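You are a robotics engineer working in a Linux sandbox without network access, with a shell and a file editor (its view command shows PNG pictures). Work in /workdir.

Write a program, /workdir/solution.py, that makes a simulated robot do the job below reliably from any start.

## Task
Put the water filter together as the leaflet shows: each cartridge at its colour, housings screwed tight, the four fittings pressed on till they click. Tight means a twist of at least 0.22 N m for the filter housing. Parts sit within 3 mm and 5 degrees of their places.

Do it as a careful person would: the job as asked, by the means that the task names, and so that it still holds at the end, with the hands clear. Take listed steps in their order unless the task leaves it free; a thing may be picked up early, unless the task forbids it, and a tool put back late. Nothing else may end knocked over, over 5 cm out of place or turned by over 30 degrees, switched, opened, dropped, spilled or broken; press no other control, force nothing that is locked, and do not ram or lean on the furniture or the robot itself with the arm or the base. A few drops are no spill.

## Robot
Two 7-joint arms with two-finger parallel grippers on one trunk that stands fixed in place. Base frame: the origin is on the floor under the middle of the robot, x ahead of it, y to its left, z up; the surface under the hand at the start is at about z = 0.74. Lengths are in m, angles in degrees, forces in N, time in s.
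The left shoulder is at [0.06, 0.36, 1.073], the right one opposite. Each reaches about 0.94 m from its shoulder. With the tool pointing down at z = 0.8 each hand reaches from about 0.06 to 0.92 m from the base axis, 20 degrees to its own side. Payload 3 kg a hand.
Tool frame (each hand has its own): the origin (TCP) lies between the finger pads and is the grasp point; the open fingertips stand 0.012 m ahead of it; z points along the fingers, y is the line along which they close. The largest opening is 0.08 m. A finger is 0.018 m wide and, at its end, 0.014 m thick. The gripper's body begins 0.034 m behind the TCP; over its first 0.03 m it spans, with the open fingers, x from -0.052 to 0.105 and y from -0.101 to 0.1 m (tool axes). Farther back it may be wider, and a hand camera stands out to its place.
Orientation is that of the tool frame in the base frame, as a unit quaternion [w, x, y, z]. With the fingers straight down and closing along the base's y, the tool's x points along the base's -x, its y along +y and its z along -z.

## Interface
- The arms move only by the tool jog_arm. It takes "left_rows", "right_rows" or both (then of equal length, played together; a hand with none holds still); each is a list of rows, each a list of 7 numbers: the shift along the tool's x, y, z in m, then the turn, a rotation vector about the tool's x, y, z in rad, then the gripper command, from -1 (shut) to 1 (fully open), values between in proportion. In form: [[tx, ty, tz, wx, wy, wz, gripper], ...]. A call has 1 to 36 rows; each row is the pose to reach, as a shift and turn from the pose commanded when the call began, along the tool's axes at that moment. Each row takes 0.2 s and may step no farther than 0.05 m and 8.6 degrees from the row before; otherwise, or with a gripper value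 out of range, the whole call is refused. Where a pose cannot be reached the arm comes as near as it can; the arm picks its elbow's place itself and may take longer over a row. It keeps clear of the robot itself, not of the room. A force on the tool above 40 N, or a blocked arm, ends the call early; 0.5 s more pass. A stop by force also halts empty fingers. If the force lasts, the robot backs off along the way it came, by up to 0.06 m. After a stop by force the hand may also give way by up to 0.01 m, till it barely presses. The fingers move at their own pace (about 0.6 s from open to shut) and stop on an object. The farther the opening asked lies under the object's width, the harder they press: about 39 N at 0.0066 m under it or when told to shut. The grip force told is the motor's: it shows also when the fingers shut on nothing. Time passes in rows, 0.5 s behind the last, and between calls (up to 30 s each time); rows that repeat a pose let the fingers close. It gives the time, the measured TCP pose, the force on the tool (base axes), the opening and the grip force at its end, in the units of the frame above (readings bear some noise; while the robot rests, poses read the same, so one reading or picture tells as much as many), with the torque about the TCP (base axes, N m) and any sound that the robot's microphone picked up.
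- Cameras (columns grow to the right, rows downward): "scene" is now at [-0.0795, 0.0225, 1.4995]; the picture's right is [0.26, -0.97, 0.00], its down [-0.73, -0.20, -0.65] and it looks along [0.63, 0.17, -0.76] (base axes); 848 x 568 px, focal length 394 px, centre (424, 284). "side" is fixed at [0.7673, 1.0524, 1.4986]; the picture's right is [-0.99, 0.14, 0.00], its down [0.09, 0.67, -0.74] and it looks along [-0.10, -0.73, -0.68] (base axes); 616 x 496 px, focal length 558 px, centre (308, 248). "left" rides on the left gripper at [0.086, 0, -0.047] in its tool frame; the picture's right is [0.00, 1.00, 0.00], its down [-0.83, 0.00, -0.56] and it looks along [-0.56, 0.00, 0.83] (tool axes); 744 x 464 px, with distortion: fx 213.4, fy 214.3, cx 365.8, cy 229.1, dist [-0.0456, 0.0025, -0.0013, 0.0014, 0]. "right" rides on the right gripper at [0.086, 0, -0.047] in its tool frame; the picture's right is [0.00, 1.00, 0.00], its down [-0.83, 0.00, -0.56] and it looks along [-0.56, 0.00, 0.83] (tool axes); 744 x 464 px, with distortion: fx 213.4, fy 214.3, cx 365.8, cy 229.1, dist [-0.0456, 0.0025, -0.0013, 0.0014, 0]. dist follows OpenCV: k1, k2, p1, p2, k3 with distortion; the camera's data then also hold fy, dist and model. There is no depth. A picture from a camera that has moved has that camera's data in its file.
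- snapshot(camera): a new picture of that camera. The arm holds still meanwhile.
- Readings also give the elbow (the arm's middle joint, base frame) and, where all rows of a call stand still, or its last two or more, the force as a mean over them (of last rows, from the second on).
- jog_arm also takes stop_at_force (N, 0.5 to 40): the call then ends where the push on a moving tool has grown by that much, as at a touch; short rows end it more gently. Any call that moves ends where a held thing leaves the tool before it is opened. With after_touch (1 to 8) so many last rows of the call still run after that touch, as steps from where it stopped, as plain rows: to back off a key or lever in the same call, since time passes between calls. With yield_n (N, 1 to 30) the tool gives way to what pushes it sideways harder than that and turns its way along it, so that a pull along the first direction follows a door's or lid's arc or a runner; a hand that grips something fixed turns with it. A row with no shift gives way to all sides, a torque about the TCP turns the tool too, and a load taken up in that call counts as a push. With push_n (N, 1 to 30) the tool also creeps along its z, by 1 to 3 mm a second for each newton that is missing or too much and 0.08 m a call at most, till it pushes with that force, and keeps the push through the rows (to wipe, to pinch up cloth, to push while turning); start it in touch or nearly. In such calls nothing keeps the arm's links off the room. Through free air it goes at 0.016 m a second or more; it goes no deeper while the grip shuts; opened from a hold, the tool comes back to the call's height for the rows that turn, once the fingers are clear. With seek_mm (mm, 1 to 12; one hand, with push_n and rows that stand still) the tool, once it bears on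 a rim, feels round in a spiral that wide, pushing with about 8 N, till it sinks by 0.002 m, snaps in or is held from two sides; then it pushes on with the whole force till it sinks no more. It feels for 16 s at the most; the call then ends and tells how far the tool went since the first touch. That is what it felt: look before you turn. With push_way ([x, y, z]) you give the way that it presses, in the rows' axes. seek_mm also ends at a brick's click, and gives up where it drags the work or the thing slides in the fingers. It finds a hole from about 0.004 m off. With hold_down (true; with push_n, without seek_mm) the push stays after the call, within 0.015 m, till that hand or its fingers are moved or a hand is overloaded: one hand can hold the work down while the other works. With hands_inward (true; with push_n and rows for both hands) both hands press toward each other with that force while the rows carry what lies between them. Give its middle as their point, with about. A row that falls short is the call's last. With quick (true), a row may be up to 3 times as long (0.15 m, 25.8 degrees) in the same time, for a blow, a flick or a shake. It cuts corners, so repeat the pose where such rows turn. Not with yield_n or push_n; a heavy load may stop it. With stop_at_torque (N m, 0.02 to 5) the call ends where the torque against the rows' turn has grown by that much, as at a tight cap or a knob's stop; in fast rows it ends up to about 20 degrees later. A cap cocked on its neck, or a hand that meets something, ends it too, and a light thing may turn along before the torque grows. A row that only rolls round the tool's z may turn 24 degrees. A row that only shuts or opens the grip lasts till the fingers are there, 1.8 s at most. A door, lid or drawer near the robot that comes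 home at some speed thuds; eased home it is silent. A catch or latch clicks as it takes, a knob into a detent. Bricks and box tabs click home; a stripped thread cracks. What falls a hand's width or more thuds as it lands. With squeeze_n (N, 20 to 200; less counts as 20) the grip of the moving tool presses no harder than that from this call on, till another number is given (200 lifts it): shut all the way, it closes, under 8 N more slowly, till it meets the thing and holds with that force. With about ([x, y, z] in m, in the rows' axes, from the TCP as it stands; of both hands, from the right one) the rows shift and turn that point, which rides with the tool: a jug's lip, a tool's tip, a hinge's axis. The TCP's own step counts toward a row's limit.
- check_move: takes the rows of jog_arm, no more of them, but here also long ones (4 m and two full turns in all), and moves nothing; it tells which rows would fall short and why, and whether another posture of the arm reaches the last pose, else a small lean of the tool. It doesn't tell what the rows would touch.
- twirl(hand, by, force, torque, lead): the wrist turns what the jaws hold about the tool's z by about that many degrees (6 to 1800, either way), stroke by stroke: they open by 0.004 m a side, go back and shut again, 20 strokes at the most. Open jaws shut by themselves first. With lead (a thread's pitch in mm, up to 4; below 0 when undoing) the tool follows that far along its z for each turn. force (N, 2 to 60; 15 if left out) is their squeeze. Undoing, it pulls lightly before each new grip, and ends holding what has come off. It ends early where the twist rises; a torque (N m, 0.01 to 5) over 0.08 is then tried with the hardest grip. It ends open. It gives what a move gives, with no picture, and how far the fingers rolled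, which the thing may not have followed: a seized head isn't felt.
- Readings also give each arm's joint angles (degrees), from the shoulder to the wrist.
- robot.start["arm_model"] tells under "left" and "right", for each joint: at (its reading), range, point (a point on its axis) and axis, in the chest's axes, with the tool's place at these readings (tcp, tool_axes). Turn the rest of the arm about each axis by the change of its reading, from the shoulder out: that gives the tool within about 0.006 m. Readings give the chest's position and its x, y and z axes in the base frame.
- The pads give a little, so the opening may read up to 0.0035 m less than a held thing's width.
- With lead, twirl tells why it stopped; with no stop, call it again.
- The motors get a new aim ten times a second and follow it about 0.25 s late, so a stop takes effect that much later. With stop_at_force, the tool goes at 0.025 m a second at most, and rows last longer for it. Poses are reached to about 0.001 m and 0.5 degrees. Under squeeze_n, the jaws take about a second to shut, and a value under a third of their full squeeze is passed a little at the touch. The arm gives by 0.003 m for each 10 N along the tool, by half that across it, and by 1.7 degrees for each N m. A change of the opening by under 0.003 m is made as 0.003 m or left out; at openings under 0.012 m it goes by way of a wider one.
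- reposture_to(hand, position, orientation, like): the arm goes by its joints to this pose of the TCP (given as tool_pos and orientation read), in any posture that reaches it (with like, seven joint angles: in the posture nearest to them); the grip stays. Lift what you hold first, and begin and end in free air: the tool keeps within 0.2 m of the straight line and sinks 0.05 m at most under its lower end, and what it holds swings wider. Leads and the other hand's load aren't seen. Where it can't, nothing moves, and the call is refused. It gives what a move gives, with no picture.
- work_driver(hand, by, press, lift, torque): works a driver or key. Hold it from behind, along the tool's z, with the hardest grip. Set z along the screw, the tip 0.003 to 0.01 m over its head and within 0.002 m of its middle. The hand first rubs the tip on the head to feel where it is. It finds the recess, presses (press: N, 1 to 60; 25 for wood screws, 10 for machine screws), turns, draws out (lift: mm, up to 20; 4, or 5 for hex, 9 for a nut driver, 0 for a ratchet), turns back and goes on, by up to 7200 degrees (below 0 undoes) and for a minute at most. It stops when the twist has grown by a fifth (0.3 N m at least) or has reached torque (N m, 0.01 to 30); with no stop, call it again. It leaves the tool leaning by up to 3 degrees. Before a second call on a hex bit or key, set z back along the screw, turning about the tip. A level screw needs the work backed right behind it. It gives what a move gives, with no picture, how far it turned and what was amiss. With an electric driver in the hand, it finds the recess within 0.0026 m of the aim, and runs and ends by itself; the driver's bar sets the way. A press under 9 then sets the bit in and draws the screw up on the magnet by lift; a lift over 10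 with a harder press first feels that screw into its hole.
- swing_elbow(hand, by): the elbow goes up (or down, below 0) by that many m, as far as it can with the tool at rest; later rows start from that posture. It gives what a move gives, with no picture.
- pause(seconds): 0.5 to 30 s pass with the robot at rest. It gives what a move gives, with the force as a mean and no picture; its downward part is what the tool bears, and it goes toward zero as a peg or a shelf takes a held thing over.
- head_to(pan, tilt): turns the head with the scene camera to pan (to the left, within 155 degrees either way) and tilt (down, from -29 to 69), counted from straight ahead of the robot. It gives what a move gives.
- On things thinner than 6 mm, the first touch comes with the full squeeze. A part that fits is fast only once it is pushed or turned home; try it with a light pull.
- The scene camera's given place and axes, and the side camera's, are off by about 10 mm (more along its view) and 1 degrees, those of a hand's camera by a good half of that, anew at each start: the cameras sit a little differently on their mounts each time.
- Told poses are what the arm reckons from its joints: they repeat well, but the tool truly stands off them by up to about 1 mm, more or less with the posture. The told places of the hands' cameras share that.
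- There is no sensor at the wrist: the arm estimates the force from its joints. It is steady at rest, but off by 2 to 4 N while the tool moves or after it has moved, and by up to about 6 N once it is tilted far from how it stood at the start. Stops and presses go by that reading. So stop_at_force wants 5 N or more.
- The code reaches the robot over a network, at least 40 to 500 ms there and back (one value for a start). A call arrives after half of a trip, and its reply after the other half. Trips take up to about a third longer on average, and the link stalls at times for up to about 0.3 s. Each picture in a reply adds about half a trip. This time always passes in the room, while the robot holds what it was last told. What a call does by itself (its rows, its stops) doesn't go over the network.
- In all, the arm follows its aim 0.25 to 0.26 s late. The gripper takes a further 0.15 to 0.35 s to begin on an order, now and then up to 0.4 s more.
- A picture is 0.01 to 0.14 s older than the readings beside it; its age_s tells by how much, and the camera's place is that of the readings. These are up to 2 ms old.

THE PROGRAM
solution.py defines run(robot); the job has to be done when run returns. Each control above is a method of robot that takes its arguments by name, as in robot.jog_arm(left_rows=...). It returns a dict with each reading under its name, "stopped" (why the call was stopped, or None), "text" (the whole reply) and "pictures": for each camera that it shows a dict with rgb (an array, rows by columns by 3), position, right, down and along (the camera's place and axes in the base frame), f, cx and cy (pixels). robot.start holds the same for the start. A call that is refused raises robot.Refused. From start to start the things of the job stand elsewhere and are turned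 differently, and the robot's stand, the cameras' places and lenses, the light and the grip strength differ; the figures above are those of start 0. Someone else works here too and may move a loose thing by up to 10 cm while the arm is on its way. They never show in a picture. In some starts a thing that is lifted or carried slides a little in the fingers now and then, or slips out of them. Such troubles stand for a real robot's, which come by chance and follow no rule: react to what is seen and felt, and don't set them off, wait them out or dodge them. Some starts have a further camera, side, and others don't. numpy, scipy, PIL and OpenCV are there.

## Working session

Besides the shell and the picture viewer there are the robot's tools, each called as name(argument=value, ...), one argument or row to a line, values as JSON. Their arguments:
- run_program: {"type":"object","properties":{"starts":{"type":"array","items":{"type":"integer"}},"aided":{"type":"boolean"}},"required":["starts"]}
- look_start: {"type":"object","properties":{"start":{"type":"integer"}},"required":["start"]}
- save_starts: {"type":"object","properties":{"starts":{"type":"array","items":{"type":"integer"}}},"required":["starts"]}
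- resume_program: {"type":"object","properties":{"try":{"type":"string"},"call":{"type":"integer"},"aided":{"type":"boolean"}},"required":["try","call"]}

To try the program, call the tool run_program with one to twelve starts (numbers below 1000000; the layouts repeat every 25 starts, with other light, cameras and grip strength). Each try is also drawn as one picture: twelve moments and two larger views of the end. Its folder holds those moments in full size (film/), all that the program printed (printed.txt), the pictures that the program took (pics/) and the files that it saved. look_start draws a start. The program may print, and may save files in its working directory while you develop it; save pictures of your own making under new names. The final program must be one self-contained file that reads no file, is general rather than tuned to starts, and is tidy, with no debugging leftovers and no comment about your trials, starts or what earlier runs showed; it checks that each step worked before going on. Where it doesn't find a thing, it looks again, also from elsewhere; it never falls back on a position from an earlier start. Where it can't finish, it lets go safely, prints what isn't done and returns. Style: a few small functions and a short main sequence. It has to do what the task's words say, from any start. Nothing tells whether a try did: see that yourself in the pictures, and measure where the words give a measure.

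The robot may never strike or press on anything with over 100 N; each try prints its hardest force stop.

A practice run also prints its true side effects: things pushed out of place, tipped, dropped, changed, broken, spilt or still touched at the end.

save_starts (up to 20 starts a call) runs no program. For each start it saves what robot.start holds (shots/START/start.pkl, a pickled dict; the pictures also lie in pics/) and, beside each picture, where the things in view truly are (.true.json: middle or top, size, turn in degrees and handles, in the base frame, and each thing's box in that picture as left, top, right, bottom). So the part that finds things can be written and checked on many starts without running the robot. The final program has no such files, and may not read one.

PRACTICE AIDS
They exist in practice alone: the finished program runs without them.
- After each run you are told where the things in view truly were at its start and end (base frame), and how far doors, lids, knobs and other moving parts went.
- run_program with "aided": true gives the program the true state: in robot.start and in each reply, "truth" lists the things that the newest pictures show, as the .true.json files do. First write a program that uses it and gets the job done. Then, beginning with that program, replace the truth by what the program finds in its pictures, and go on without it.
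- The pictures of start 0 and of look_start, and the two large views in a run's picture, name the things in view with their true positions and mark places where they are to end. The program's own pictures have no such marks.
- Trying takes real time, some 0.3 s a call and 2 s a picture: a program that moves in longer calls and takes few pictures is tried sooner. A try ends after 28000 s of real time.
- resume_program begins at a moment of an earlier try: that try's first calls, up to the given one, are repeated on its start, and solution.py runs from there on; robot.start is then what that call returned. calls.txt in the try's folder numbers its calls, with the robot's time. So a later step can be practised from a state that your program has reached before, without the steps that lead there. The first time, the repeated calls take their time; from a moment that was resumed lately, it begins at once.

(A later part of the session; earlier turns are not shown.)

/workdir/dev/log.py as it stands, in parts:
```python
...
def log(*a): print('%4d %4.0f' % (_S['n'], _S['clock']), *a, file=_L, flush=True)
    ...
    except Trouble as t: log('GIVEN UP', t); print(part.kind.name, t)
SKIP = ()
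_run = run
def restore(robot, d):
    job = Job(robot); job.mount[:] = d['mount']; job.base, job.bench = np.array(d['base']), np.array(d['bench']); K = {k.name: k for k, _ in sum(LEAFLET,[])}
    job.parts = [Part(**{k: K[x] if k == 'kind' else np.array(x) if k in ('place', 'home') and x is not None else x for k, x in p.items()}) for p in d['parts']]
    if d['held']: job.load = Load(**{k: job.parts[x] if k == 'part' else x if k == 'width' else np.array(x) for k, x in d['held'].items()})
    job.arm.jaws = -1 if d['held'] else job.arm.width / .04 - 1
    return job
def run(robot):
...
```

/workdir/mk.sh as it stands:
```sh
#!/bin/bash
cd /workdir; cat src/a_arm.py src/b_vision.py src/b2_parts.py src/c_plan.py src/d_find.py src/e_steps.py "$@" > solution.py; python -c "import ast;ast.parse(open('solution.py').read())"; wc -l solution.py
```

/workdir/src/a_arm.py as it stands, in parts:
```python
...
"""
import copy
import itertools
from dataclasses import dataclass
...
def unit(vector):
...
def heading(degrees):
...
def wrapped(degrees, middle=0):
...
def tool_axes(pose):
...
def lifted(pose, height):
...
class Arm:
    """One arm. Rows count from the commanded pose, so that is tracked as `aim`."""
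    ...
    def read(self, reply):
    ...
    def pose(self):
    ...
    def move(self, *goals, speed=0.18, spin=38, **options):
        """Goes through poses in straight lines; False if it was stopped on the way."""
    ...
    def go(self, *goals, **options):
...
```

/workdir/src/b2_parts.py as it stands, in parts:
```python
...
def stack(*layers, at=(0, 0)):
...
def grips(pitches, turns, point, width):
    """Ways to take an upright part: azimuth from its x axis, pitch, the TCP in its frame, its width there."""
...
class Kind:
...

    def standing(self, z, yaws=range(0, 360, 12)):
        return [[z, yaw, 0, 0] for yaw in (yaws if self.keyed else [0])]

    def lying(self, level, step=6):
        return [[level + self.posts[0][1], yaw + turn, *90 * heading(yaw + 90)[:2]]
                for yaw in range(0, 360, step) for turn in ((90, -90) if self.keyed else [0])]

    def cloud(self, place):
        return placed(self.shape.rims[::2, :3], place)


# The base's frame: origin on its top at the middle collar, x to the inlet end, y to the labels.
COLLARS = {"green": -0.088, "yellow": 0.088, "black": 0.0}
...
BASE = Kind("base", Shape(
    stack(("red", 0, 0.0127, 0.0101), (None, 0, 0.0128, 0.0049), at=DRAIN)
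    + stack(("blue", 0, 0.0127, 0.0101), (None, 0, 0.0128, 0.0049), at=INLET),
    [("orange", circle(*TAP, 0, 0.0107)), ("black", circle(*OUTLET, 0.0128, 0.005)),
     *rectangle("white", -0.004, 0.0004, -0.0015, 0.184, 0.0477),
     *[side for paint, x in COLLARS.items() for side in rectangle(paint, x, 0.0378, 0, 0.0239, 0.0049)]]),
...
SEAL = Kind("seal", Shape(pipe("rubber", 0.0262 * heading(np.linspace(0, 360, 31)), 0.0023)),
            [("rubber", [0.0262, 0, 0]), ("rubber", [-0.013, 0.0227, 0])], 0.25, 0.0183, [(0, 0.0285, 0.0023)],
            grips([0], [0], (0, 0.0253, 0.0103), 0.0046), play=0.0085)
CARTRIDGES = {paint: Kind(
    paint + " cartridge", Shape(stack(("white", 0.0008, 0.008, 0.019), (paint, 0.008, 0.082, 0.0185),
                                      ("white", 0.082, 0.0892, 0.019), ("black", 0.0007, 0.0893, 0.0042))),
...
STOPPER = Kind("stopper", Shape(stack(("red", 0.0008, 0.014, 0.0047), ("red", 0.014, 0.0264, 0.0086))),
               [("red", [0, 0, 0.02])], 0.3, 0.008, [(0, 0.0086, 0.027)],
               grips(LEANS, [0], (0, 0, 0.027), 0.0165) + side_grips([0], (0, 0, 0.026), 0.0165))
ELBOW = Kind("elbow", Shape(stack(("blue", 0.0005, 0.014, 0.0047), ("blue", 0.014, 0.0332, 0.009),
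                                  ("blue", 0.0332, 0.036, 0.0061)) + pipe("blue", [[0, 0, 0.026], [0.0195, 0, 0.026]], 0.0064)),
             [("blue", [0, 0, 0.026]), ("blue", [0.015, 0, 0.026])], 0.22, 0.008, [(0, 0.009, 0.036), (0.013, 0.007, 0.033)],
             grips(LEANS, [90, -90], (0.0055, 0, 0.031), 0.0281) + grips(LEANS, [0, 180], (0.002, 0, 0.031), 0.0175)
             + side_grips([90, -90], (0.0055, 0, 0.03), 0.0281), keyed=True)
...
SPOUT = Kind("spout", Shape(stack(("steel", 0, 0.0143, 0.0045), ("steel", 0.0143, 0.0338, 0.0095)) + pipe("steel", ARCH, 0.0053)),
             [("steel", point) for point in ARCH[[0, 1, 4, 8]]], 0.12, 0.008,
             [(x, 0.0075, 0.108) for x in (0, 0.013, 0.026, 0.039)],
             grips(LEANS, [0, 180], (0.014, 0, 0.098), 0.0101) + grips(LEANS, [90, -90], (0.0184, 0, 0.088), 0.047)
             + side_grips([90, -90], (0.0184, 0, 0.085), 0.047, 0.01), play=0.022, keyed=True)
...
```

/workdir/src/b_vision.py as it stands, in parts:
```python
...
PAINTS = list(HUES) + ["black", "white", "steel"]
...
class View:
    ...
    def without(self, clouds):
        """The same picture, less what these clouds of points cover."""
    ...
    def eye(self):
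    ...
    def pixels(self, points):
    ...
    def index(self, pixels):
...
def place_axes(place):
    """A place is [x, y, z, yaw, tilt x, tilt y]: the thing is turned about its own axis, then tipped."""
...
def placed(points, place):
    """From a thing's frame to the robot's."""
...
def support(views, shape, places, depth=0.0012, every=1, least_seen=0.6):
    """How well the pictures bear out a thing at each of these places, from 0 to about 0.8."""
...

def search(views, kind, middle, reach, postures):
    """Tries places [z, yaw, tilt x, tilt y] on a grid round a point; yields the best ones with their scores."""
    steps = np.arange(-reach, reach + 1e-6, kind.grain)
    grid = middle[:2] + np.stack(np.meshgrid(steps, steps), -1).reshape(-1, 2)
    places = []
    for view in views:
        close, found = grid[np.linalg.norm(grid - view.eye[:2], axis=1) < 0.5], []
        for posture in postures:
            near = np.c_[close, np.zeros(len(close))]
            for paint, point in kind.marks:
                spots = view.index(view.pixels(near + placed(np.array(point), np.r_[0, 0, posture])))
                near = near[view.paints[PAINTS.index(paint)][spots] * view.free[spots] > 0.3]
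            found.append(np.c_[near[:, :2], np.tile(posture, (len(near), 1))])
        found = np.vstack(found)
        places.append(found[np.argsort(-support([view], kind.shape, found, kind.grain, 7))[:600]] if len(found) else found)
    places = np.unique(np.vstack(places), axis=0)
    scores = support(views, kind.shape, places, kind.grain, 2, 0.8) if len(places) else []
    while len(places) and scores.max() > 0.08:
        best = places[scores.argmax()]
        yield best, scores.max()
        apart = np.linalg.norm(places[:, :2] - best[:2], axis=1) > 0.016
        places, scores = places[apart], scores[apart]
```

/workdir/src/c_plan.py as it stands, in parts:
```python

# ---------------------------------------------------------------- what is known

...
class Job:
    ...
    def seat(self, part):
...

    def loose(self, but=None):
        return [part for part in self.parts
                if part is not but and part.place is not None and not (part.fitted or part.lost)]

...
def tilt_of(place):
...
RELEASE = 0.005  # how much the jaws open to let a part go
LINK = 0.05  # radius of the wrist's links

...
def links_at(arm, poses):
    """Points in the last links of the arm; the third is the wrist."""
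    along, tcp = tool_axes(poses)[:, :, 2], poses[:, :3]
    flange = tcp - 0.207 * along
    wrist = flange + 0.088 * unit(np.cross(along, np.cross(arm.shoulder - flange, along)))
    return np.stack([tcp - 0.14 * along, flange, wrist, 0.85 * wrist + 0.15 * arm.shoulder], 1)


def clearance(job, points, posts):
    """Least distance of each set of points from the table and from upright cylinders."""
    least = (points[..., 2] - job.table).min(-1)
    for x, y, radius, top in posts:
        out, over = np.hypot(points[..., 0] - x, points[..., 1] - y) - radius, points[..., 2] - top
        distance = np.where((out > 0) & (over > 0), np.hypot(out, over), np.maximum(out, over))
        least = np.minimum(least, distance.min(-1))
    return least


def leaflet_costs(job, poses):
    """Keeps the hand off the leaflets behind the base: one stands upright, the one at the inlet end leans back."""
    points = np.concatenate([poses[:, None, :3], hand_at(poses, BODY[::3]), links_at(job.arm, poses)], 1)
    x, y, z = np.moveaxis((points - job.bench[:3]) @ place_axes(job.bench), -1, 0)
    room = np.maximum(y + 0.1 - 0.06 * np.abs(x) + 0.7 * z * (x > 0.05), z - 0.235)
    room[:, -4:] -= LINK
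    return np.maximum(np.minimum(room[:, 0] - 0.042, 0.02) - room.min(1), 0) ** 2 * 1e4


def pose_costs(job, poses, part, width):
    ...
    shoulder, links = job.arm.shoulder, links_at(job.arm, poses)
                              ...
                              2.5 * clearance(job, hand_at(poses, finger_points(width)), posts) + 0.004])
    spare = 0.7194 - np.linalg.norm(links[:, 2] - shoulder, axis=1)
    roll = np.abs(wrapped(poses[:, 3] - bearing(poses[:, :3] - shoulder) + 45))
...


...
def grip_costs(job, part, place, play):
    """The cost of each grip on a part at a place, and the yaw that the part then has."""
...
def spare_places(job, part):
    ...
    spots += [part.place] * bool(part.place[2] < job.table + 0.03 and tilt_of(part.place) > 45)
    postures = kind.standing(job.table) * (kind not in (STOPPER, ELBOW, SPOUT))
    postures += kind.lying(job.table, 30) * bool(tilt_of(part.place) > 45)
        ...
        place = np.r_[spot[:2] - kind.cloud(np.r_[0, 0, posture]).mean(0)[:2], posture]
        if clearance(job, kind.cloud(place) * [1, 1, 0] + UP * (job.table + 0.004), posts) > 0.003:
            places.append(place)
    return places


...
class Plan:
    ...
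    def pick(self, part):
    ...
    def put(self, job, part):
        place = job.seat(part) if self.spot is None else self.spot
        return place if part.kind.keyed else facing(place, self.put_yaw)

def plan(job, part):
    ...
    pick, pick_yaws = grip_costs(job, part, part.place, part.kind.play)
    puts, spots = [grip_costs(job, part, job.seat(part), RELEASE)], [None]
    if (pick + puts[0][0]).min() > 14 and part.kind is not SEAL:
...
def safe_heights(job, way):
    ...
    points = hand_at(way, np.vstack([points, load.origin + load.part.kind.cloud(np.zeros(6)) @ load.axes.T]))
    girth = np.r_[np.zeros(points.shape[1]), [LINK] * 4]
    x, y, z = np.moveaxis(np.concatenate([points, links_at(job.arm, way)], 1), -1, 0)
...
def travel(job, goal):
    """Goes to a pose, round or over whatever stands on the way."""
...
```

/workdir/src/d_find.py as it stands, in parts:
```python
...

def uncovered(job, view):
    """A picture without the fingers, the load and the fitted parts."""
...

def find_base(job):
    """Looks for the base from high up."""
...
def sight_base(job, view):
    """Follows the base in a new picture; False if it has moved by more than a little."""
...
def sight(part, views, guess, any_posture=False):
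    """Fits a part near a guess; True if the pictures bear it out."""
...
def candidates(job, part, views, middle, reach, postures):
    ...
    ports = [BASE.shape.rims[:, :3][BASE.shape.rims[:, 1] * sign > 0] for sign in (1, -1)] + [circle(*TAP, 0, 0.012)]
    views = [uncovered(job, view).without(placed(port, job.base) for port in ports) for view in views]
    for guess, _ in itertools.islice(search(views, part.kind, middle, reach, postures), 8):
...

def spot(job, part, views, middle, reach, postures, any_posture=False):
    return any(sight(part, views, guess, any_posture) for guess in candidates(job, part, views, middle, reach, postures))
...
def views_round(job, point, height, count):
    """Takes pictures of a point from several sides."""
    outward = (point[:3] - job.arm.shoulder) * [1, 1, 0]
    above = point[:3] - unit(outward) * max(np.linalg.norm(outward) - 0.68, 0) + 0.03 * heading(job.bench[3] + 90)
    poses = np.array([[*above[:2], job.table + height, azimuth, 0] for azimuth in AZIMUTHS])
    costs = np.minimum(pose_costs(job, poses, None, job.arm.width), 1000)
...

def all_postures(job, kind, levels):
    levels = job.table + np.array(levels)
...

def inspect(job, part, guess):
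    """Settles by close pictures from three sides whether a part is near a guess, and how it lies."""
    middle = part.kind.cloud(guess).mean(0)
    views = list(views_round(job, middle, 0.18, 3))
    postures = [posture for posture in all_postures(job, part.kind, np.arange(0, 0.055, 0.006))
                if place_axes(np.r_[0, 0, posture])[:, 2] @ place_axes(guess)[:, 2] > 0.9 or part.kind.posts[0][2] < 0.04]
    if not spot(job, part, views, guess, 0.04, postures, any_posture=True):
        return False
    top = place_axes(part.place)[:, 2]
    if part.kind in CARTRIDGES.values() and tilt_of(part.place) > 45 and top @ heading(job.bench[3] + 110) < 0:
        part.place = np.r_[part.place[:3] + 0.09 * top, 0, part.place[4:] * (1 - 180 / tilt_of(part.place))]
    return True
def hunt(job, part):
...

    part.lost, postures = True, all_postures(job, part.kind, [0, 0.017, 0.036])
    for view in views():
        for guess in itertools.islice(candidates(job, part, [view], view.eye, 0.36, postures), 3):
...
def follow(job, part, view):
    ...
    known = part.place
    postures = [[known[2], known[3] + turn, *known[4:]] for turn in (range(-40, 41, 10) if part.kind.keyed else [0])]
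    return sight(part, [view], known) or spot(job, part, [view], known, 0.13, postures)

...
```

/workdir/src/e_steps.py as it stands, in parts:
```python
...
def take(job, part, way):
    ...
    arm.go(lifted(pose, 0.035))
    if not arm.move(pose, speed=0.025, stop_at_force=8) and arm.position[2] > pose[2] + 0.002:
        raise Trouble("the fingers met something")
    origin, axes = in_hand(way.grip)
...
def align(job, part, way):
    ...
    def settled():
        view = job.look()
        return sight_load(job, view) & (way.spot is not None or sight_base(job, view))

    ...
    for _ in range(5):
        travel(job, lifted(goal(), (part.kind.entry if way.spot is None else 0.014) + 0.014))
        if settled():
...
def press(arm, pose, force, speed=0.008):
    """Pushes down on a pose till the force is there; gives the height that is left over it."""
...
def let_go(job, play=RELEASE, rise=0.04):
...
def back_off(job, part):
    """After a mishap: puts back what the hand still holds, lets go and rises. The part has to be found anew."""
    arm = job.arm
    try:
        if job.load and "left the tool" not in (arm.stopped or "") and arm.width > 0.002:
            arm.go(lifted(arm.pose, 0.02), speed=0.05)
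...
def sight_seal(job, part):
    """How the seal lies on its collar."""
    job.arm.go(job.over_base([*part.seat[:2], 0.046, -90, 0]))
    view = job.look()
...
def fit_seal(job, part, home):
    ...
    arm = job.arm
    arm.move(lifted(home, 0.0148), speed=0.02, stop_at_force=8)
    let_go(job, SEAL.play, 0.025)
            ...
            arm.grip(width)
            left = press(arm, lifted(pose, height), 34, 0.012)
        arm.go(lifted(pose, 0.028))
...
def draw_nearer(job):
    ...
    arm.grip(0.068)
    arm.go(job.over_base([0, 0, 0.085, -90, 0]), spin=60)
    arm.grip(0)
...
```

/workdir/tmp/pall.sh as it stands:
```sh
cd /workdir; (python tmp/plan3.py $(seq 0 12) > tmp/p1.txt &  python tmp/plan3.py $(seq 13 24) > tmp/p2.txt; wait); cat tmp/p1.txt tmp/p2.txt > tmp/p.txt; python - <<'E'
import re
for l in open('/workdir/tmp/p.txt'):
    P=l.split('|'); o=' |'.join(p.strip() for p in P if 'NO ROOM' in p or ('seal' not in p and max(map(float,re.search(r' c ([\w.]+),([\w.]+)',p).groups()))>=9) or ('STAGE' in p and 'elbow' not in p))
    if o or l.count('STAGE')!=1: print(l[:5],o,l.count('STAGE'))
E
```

```bash
cd /workdir; python - <<'E'
def sub(f,*pairs):
    s=open(f).read()
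    for a,b in zip(pairs[::2],pairs[1::2]):
        if isinstance(a,tuple): i=s.index(a[0]); j=s.index(a[1],i); s=s[:i]+b+s[j:]
        else: assert a in s,(f,a); s=s.replace(a,b)
    open(f,'w').write(s)
open('tmp/sub.py','w').write('''def sub(f,*pairs):
    f='/workdir/'+f; s=open(f).read()
    for a,b in zip(pairs[::2],pairs[1::2]):
        if isinstance(a,tuple): i=s.index(a[0]); j=s.index(a[1],i); s=s[:i]+b+s[j:]
        else: assert a in s,(f,a); s=s.replace(a,b)
    open(f,'w').write(s)
''')
sub('src/b_vision.py',('def search(','    places = np.unique'),'''def search(views, kind, middle, reach, postures):
    """Tries a thing in these postures on a grid round a point; yields the best places."""
    steps = np.arange(-reach, reach + 1e-6, kind.grain)
    grid = np.pad(middle[:2] + np.stack(np.meshgrid(steps, steps), -1).reshape(-1, 2), ((0, 0), (0, 4)))
    places = []
    for view in views:
        close, found = grid[np.linalg.norm(grid[:, :2] - view.eye[:2], axis=1) < 0.5], []
        for posture, axes in zip(postures, place_axes(postures)):
            near = close + posture
            for paint, point in kind.marks:
                spots = view.index(view.pixels(near[:, :3] + axes @ point))
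                near = near[view.paints[PAINTS.index(paint)][spots] * view.free[spots] > 0.3]
            found.append(near)
        found = np.vstack(found)
        places.append(found[np.argsort(-support([view], kind.shape, found, kind.grain, 7))[:600]] if len(found) else found)
''',"        yield best, scores.max()\n","        yield best\n")
sub('src/b2_parts.py',('    def standing(','    def cloud('),'''    def standing(self, z, yaws=range(0, 360, 12)):
        return np.array([[0, 0, z, yaw, 0, 0] for yaw in (yaws if self.keyed else [0])], float)

    def resting(self, levels, tilts, step=6):
        """Its places when tipped by these angles, with its middle over the origin and its lowest point at a level."""
        places = [np.r_[0, 0, 0, way + turn, tilt * heading(way + 90)[:2]] for tilt in tilts
                  for way in (range(0, 360, step) if tilt or self.keyed else [0])
                  for turn in ((90, -90) if tilt and self.keyed else [0])]
        return np.array([place - [*cloud.mean(0)[:2], cloud[:, 2].min() - level, 0, 0, 0]
                         for place, cloud in zip(places, map(self.cloud, places)) for level in levels])

''',"grips([0], [0], (0, 0.0253, 0.0103), 0.0046), play=0.0085)",
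'''grips([0], [0], (0, 0.0253, 0.0103), 0.0046)
            + [(0, lean, -0.008 * np.sin(np.radians(lean)), 0.0253 * side, 0.008 * np.cos(np.radians(lean)), 0.0046)
               for lean in (-45, -30, -15, 15, 30, 45) for side in (1, -1)], play=0.0085, entry=0.0148)''')
sub('src/c_plan.py',"LINK = 0.05 ","LINK = 0.053 ",
('    """Points in the last links','def clearance'),'''    """Points in the last links of the arm: first the wrist, last the forearm, which bulges to one side."""
    along, tcp = tool_axes(poses)[:, :, 2], poses[:, :3]
    flange = tcp - 0.207 * along
    side = unit(np.cross(arm.shoulder - flange, along))
    wrist = flange + 0.088 * np.cross(along, side)
    forearm = wrist + 0.11 * unit(arm.shoulder - wrist)
    return np.stack([wrist, flange, tcp - 0.14 * along, wrist + 0.085 * side, forearm, forearm + 0.075 * side], 1)


''',"links[:, 2] - shoulder","links[:, 0] - shoulder","room[:, -4:] -= LINK","room[:, -6:] -= LINK","[LINK] * 4","[LINK] * 6",
("    postures = kind.standing(job.table)","        if clearance(job, kind.cloud"),'''    tilts = [0] * (kind not in (STOPPER, ELBOW, SPOUT)) + [90] * bool(tilt_of(part.place) > 45)
    posts = job.posts(part)
    for spot, posture in itertools.product(spots, kind.resting([job.table], tilts, 30)):
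        place = posture + [*spot[:2], 0, 0, 0, 0]
''',"        place = job.seat(part) if self.spot is None else self.spot\n","        place = job.target(part) if self.spot is None else self.spot\n",
"grip_costs(job, part, job.seat(part), RELEASE)","grip_costs(job, part, job.target(part), RELEASE)",
'''    def loose(self''','''    def target(self, part):
        """Where the hand lets a part go: a seal is laid on top of its collar."""
        return self.seat(part) + [0, 0, SEAL.entry * (part.kind is SEAL), 0, 0, 0]

    def loose(self''',
"    puts, spots = [","    if part.kind is SEAL and tilt_of(part.place) < 10 and np.isfinite(pick[0]):\n        pick[1:] = np.inf\n    puts, spots = [")
sub('src/d_find.py',
('def uncovered','def find_base'),'''def uncovered(job, view, but=None):
    """A picture without the fingers, the load and the fitted parts, but for those under one seat."""
    clouds = [part.kind.cloud(job.seat(part)) for part in job.parts if part.fitted and part.seat[:2] != but]
    return view.without(view.fingers + clouds + ([job.load.part.kind.cloud(job.load.place(job.arm))] if job.load else []))


def search_base(job, view, middle, reach):
    for place in search([view], BASE, middle, reach, BASE.standing(job.table + BASE.rest, range(0, 360, 3))):
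        return place if support([view], BASE.shape, place, BASE.grain)[0] > BASE.least else None


''',
('''    views = [uncovered(job, view).without(placed(port''','def spot('),'''    views = [uncovered(job, view, part.seat and part.seat[:2]).without(placed(port, job.base) for port in ports)
             for view in views]
    for guess in itertools.islice(search(views, part.kind, middle, reach, postures), 10):
        x, y, _ = (guess[:3] - job.bench[:3]) @ place_axes(job.bench)
        if abs(x) < 0.55 and y > -0.13 and all(np.linalg.norm((guess - other.place)[:2]) > 0.02 for other in job.loose(part)):
            yield guess


''',
('''    above = point[:3] - unit(outward)''','    poses = np.array([[*above'),'''    above, front = point[:3] - unit(outward) * max(np.linalg.norm(outward) - 0.68, 0), heading(job.bench[3] + 90)
    above += front * max(0.03, 0.06 - (above - job.bench[:3]) @ front)
''',
('def all_postures','    top = place_axes'),'''def inspect(job, part, guess):
    """Settles by close pictures from three sides whether a part is near a guess, and how it lies."""
    kind, middle = part.kind, part.kind.cloud(guess).mean(0)
    views = list(views_round(job, middle, 0.18, 3))
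    tilts = (0, 15, 30, 45, 60, 75) if kind is SEAL else (0, 75, 90, 105)
    postures = kind.resting(job.table + np.arange(0, 0.055, 0.006), tilts, 8)
    if kind.posts[0][2] > 0.04:
        postures = postures[place_axes(postures)[:, :, 2] @ place_axes(guess)[:, 2] > 0.85]
    if not spot(job, part, views, middle, 0.024, postures, any_posture=True):
        return False
''',
"    part.lost, postures = True, all_postures(job, part.kind, [0, 0.017, 0.036])\n",
"    tilts = (0, 30, 55) if part.kind is SEAL else (0, 90)\n    part.lost, postures = True, part.kind.resting(job.table + np.array([0, 0.017, 0.036]), tilts, 8)\n",
('''    postures = [[known[2], known[3] + turn''','    return sight(part, [view], known)'),
'''    turns = range(-40, 41, 10) if part.kind.keyed else [0]
    postures = np.array([[0, 0, known[2], known[3] + turn, *known[4:]] for turn in turns])
''')
sub('src/e_steps.py',", -90, 0]), spin=60)",", -90, 0]))",
'''    if not arm.move(pose, speed=0.025, stop_at_force=8) and arm.position[2] > pose[2] + 0.002:
''','''    if arm.move(lifted(pose, 0.004), speed=0.025, stop_at_force=8):
        arm.move(pose, speed=0.006, stop_at_force=8)
    if arm.position[2] > pose[2] + 0.0025:
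''',
"(way.spot is not None or sight_base(job, view))","(way.spot is not None or view.eye[2] < job.base[2] + 0.04 or sight_base(job, view))",
"(part.kind.entry if way.spot is None else 0.014) + 0.014))","0.014 + (part.kind.entry if way.spot is None else 0.014) * (part.kind is not SEAL)))",
"arm.move(lifted(home, 0.0148), speed=0.02, stop_at_force=8)","arm.move(home, speed=0.012, stop_at_force=8)",
"34, 0.012)","32, 0.01)",
('    arm = job.arm\n    try:\n        if job.load and','# ------'),'''    arm, load = job.arm, job.load
    part.lost = True
    if load and "left the tool" not in (arm.stopped or "") and arm.width > 0.002:
        with contextlib.suppress(Trouble):
            arm.go(lifted(arm.pose, 0.02), speed=0.05)
            travel(job, lifted(load.source, 0.04))
            part.lost = abs(press(arm, load.source, 8, 0.02)) > 0.003
    let_go(job, 0.01 + (max(load.width - arm.width, 0) if load else 0), 0.06)


''')
sub('src/a_arm.py',"import copy\n","import contextlib\nimport copy\n")
sub('dev/log.py',"SKIP = ()\n","""SKIP = ()
_move = Arm.move
def _move2(arm, *g, **k):
    a = arm.pose; r = _move(arm, *g, **k)
    if 'push_n' in k and (k['spin'] < 50 or not r): log('  stroke %.1f z %.4f' % (wrapped(a[3] - arm.pose[3]), arm.position[2]), r, _S['last']['left_ft_torque'][2])
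    return r
Arm.move = _move2
""")
E
bash tmp/pall.sh; grep -o "seal p[0-9-]*" tmp/p.txt | sort | uniq -c; grep "^== 14" tmp/p.txt | cut -d'|' -f4-6
```

```text
== 4  black  p50 az -36>-86 c 10,4 0.03/0.05 0.05/0.06 1
== 7  elbow p20 az 52>-180 c 1,9 0.03/0.04 0.06/0.08 1
== 8   2
== 14 green  p45 az -43>-103 c 9,2 0.04/0.05 0.05/0.06 |black  p45 az -33>-33 c 11,6 0.03/0.06 0.06/0.06 1
== 23 elbow p20 az 48>-180 c 1,9 0.03/0.04 0.06/0.08 1
     75 seal p0
 yellow p0 az -83>-93 c 0,0 0.03/0.05 0.05/0.06 | green  p45 az -43>-103 c 9,2 0.04/0.05 0.05/0.06 | black  p45 az -33>-33 c 11,6 0.03/0.06 0.06/0.06 
```

```bash
cd /workdir && ls && wc -l src/*.py dev/*.py && cat mk.sh lg.sh && cat src/a_arm.py
```

```text
dev
lg.sh
mk.sh
pics
runs
shots
solution.py
src
src_v1
start0
tmp
  146 src/a_arm.py
  117 src/b2_parts.py
  234 src/b_vision.py
  265 src/c_plan.py
  214 src/d_find.py
  258 src/e_steps.py
   16 dev/d1.py
   13 dev/e1.py
   23 dev/e10.py
   14 dev/e11.py
   10 dev/e12.py
   20 dev/e13.py
   22 dev/e14.py
   11 dev/e15.py
   15 dev/e16.py
   35 dev/e2.py
   29 dev/e3.py
   14 dev/e4.py
   23 dev/e5.py
   16 dev/e6.py
   21 dev/e7.py
   21 dev/e8.py
   13 dev/e9.py
   24 dev/kin.py
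   73 dev/lib0.py
   90 dev/log.py
   65 dev/vis0.py
   21 dev/x1.py
   19 dev/x_ring.py
 1842 total
#!/bin/bash
cd /workdir; cat src/a_arm.py src/b_vision.py src/b2_parts.py src/c_plan.py src/d_find.py src/e_steps.py "$@" > solution.py; python -c "import ast;ast.parse(open('solution.py').read())"; wc -l solution.py
#!/bin/bash
sed -E 's/np.int64//g; s/, / /g; s/ +/ /g; s/stop_at_//; s/cartridge/cart/' /workdir/runs/$1*/log.txt | cut -c1-${2:-150}
"""Assembles the water filter with the left arm and its hand camera.

A pose is [x, y, z, azimuth, pitch]: the camera faces along the azimuth and the
fingers lean that way by the pitch, so the jaws always close level.
"""
import contextlib
import copy
import itertools
from dataclasses import dataclass

import cv2
import numpy as np
from scipy.linalg import block_diag
from scipy.ndimage import gaussian_filter1d
from scipy.spatial.transform import Rotation

UP = np.array([0.0, 0.0, 1.0])


class Trouble(Exception):
    """A step did not work."""


# ---------------------------------------------------------------- the arm

def unit(vector):
    return vector / (np.linalg.norm(vector, axis=-1, keepdims=True) + 1e-12)


def turned(vector):
    return Rotation.from_rotvec(vector).as_matrix()


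def heading(degrees):
    angle = np.radians(degrees)
    return np.stack([np.cos(angle), np.sin(angle), 0 * angle], -1)


def bearing(vector):
    return np.degrees(np.arctan2(vector[..., 1], vector[..., 0]))


def wrapped(degrees, middle=0):
    return (degrees - middle + 180) % 360 - 180 + middle


def tool_axes(pose):
    ahead, side, pitch = heading(pose[..., 3]), heading(pose[..., 3] + 90), np.radians(pose[..., 4:])
    along = ahead * np.sin(pitch) - UP * np.cos(pitch)
    return np.stack([np.cross(side, along), side, along], -1)


def pose_of(position, axes):
    azimuth = bearing(axes[..., 1]) - 90
    pitch = np.degrees(np.arctan2((axes[..., 2] * heading(azimuth)).sum(-1), -axes[..., 2, 2]))
    return np.concatenate([position, np.stack([azimuth, pitch], -1)], -1)


def lifted(pose, height):
    return pose + np.array([0, 0, height, 0, 0])


class Arm:
    """One arm. Rows count from the commanded pose, so that is tracked as `aim`."""

    def __init__(self, robot, side):
        self.robot, self.side, self.clicked = robot, side, False
        self.shoulder = np.array([0.06, 0.36 if side == "left" else -0.36, 1.073])
        self.read(robot.start)
        self.aim, self.aim_axes, self.jaws = self.position, self.axes, 1.0

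    def read(self, reply):
        w, x, y, z = reply[self.side + "_orientation"]
        self.axes = Rotation.from_quat([x, y, z, w]).as_matrix()
        self.position = np.array(reply[self.side + "_tool_pos"])
        self.width = reply[self.side + "_gripper_width"]
        self.stopped = reply.get("stopped")
        for line in reply.get("text", "").splitlines():
            if line.startswith("heard") and ("snap" in line or "pop" in line):
                self.clicked = line.rfind("snap") > line.rfind("pop")

    def unwound(self, pose):
        """The same pose, with the azimuth counted in the wrist's range."""
        middle = bearing(pose[:3] - self.shoulder) - 45
        return np.array([*pose[:3], wrapped(pose[3], middle), pose[4]])

    @property
    def pose(self):
        return self.unwound(pose_of(self.aim, self.aim_axes))

    def row(self, pose):
        turn = Rotation.from_matrix(self.aim_axes.T @ tool_axes(pose)).as_rotvec()
        return [*map(float, (pose[:3] - self.aim) @ self.aim_axes), *map(float, turn), self.jaws]

    def play(self, poses, **options):
        """One call. The aim then follows the reading, by half where they nearly agree."""
        rows = {self.side + "_rows": [self.row(pose) for pose in poses]}
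        self.read(self.robot.jog_arm(**rows, **options))
        goal, axes = poses[-1][:3], tool_axes(poses[-1])
        miss, tilt = self.position - goal, Rotation.from_matrix(self.axes @ axes.T).as_rotvec()
        share = 1.0 if self.stopped or np.linalg.norm(miss) > 0.0012 else 0.5
        if self.stopped and "stop_at_force" in options and np.linalg.norm(miss[:2]) < 0.004:
            miss, tilt = miss * UP, 0 * tilt  # a descent that ends at a touch stays aimed along its line
        self.aim, self.aim_axes = goal + share * miss, turned(share * tilt) @ axes

    def move(self, *goals, speed=0.18, spin=38, **options):
        """Goes through poses in straight lines; False if it was stopped on the way."""
        way = np.array([self.pose, *map(self.unwound, goals)])
        steps = np.abs(np.diff(way, axis=0))
        times = np.cumsum([0, *np.maximum(np.linalg.norm(steps[:, :3], axis=1) / speed, steps[:, 3:].sum(1) / spin)])
        ticks = np.linspace(0, times[-1], int(times[-1] / 0.2) + 2)[1:]
        poses = [*np.transpose([np.interp(ticks, times, column) for column in way.T]), way[-1]]
        while poses:
            count = 20 if len(poses) > 22 else 22
            self.play(poses[:count], **options)
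            poses = [] if self.stopped else poses[count:]
        return not self.stopped

    def go(self, *goals, **options):
        if not self.move(*goals, **options):
            raise Trouble(self.stopped)

    def grip(self, width, **options):
        self.jaws = float(np.clip(width / 0.04 - 1, -1, 1))
        self.play([self.pose], **options)
        return self.width


def box_points(*spans):
    """Points on the faces of a box, at most 12 mm apart."""
    grid = np.array(list(itertools.product(*[np.linspace(a, b, int(abs(b - a) / 0.012) + 2) for a, b in spans])))
    return grid[((grid == grid.min(0)) | (grid == grid.max(0))).any(1)]


def finger_points(width):
    half = np.vstack([box_points((-0.009, 0.009), (width / 2, width / 2 + 0.014), (-0.01, 0.012)),
                      box_points((-0.01, 0.01), (width / 2 + 0.015, width / 2 + 0.026), (-0.034, -0.02))])
    return np.vstack([half, half * [1, -1, 1]])


BODY = np.vstack([box_points((-0.021, 0.021), (-0.101, 0.101), (-0.07, -0.034)),
                  box_points((-0.03, 0.03), (-0.101, 0.101), (-0.11, -0.10)),
                  box_points((-0.052, -0.025), (-0.017, 0.017), (-0.08, -0.043)),
                  box_points((0.072, 0.107), (-0.015, 0.015), (-0.08, -0.04)),
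                  box_points((0.02, 0.08), (-0.015, 0.015), (-0.07, -0.06))])
```

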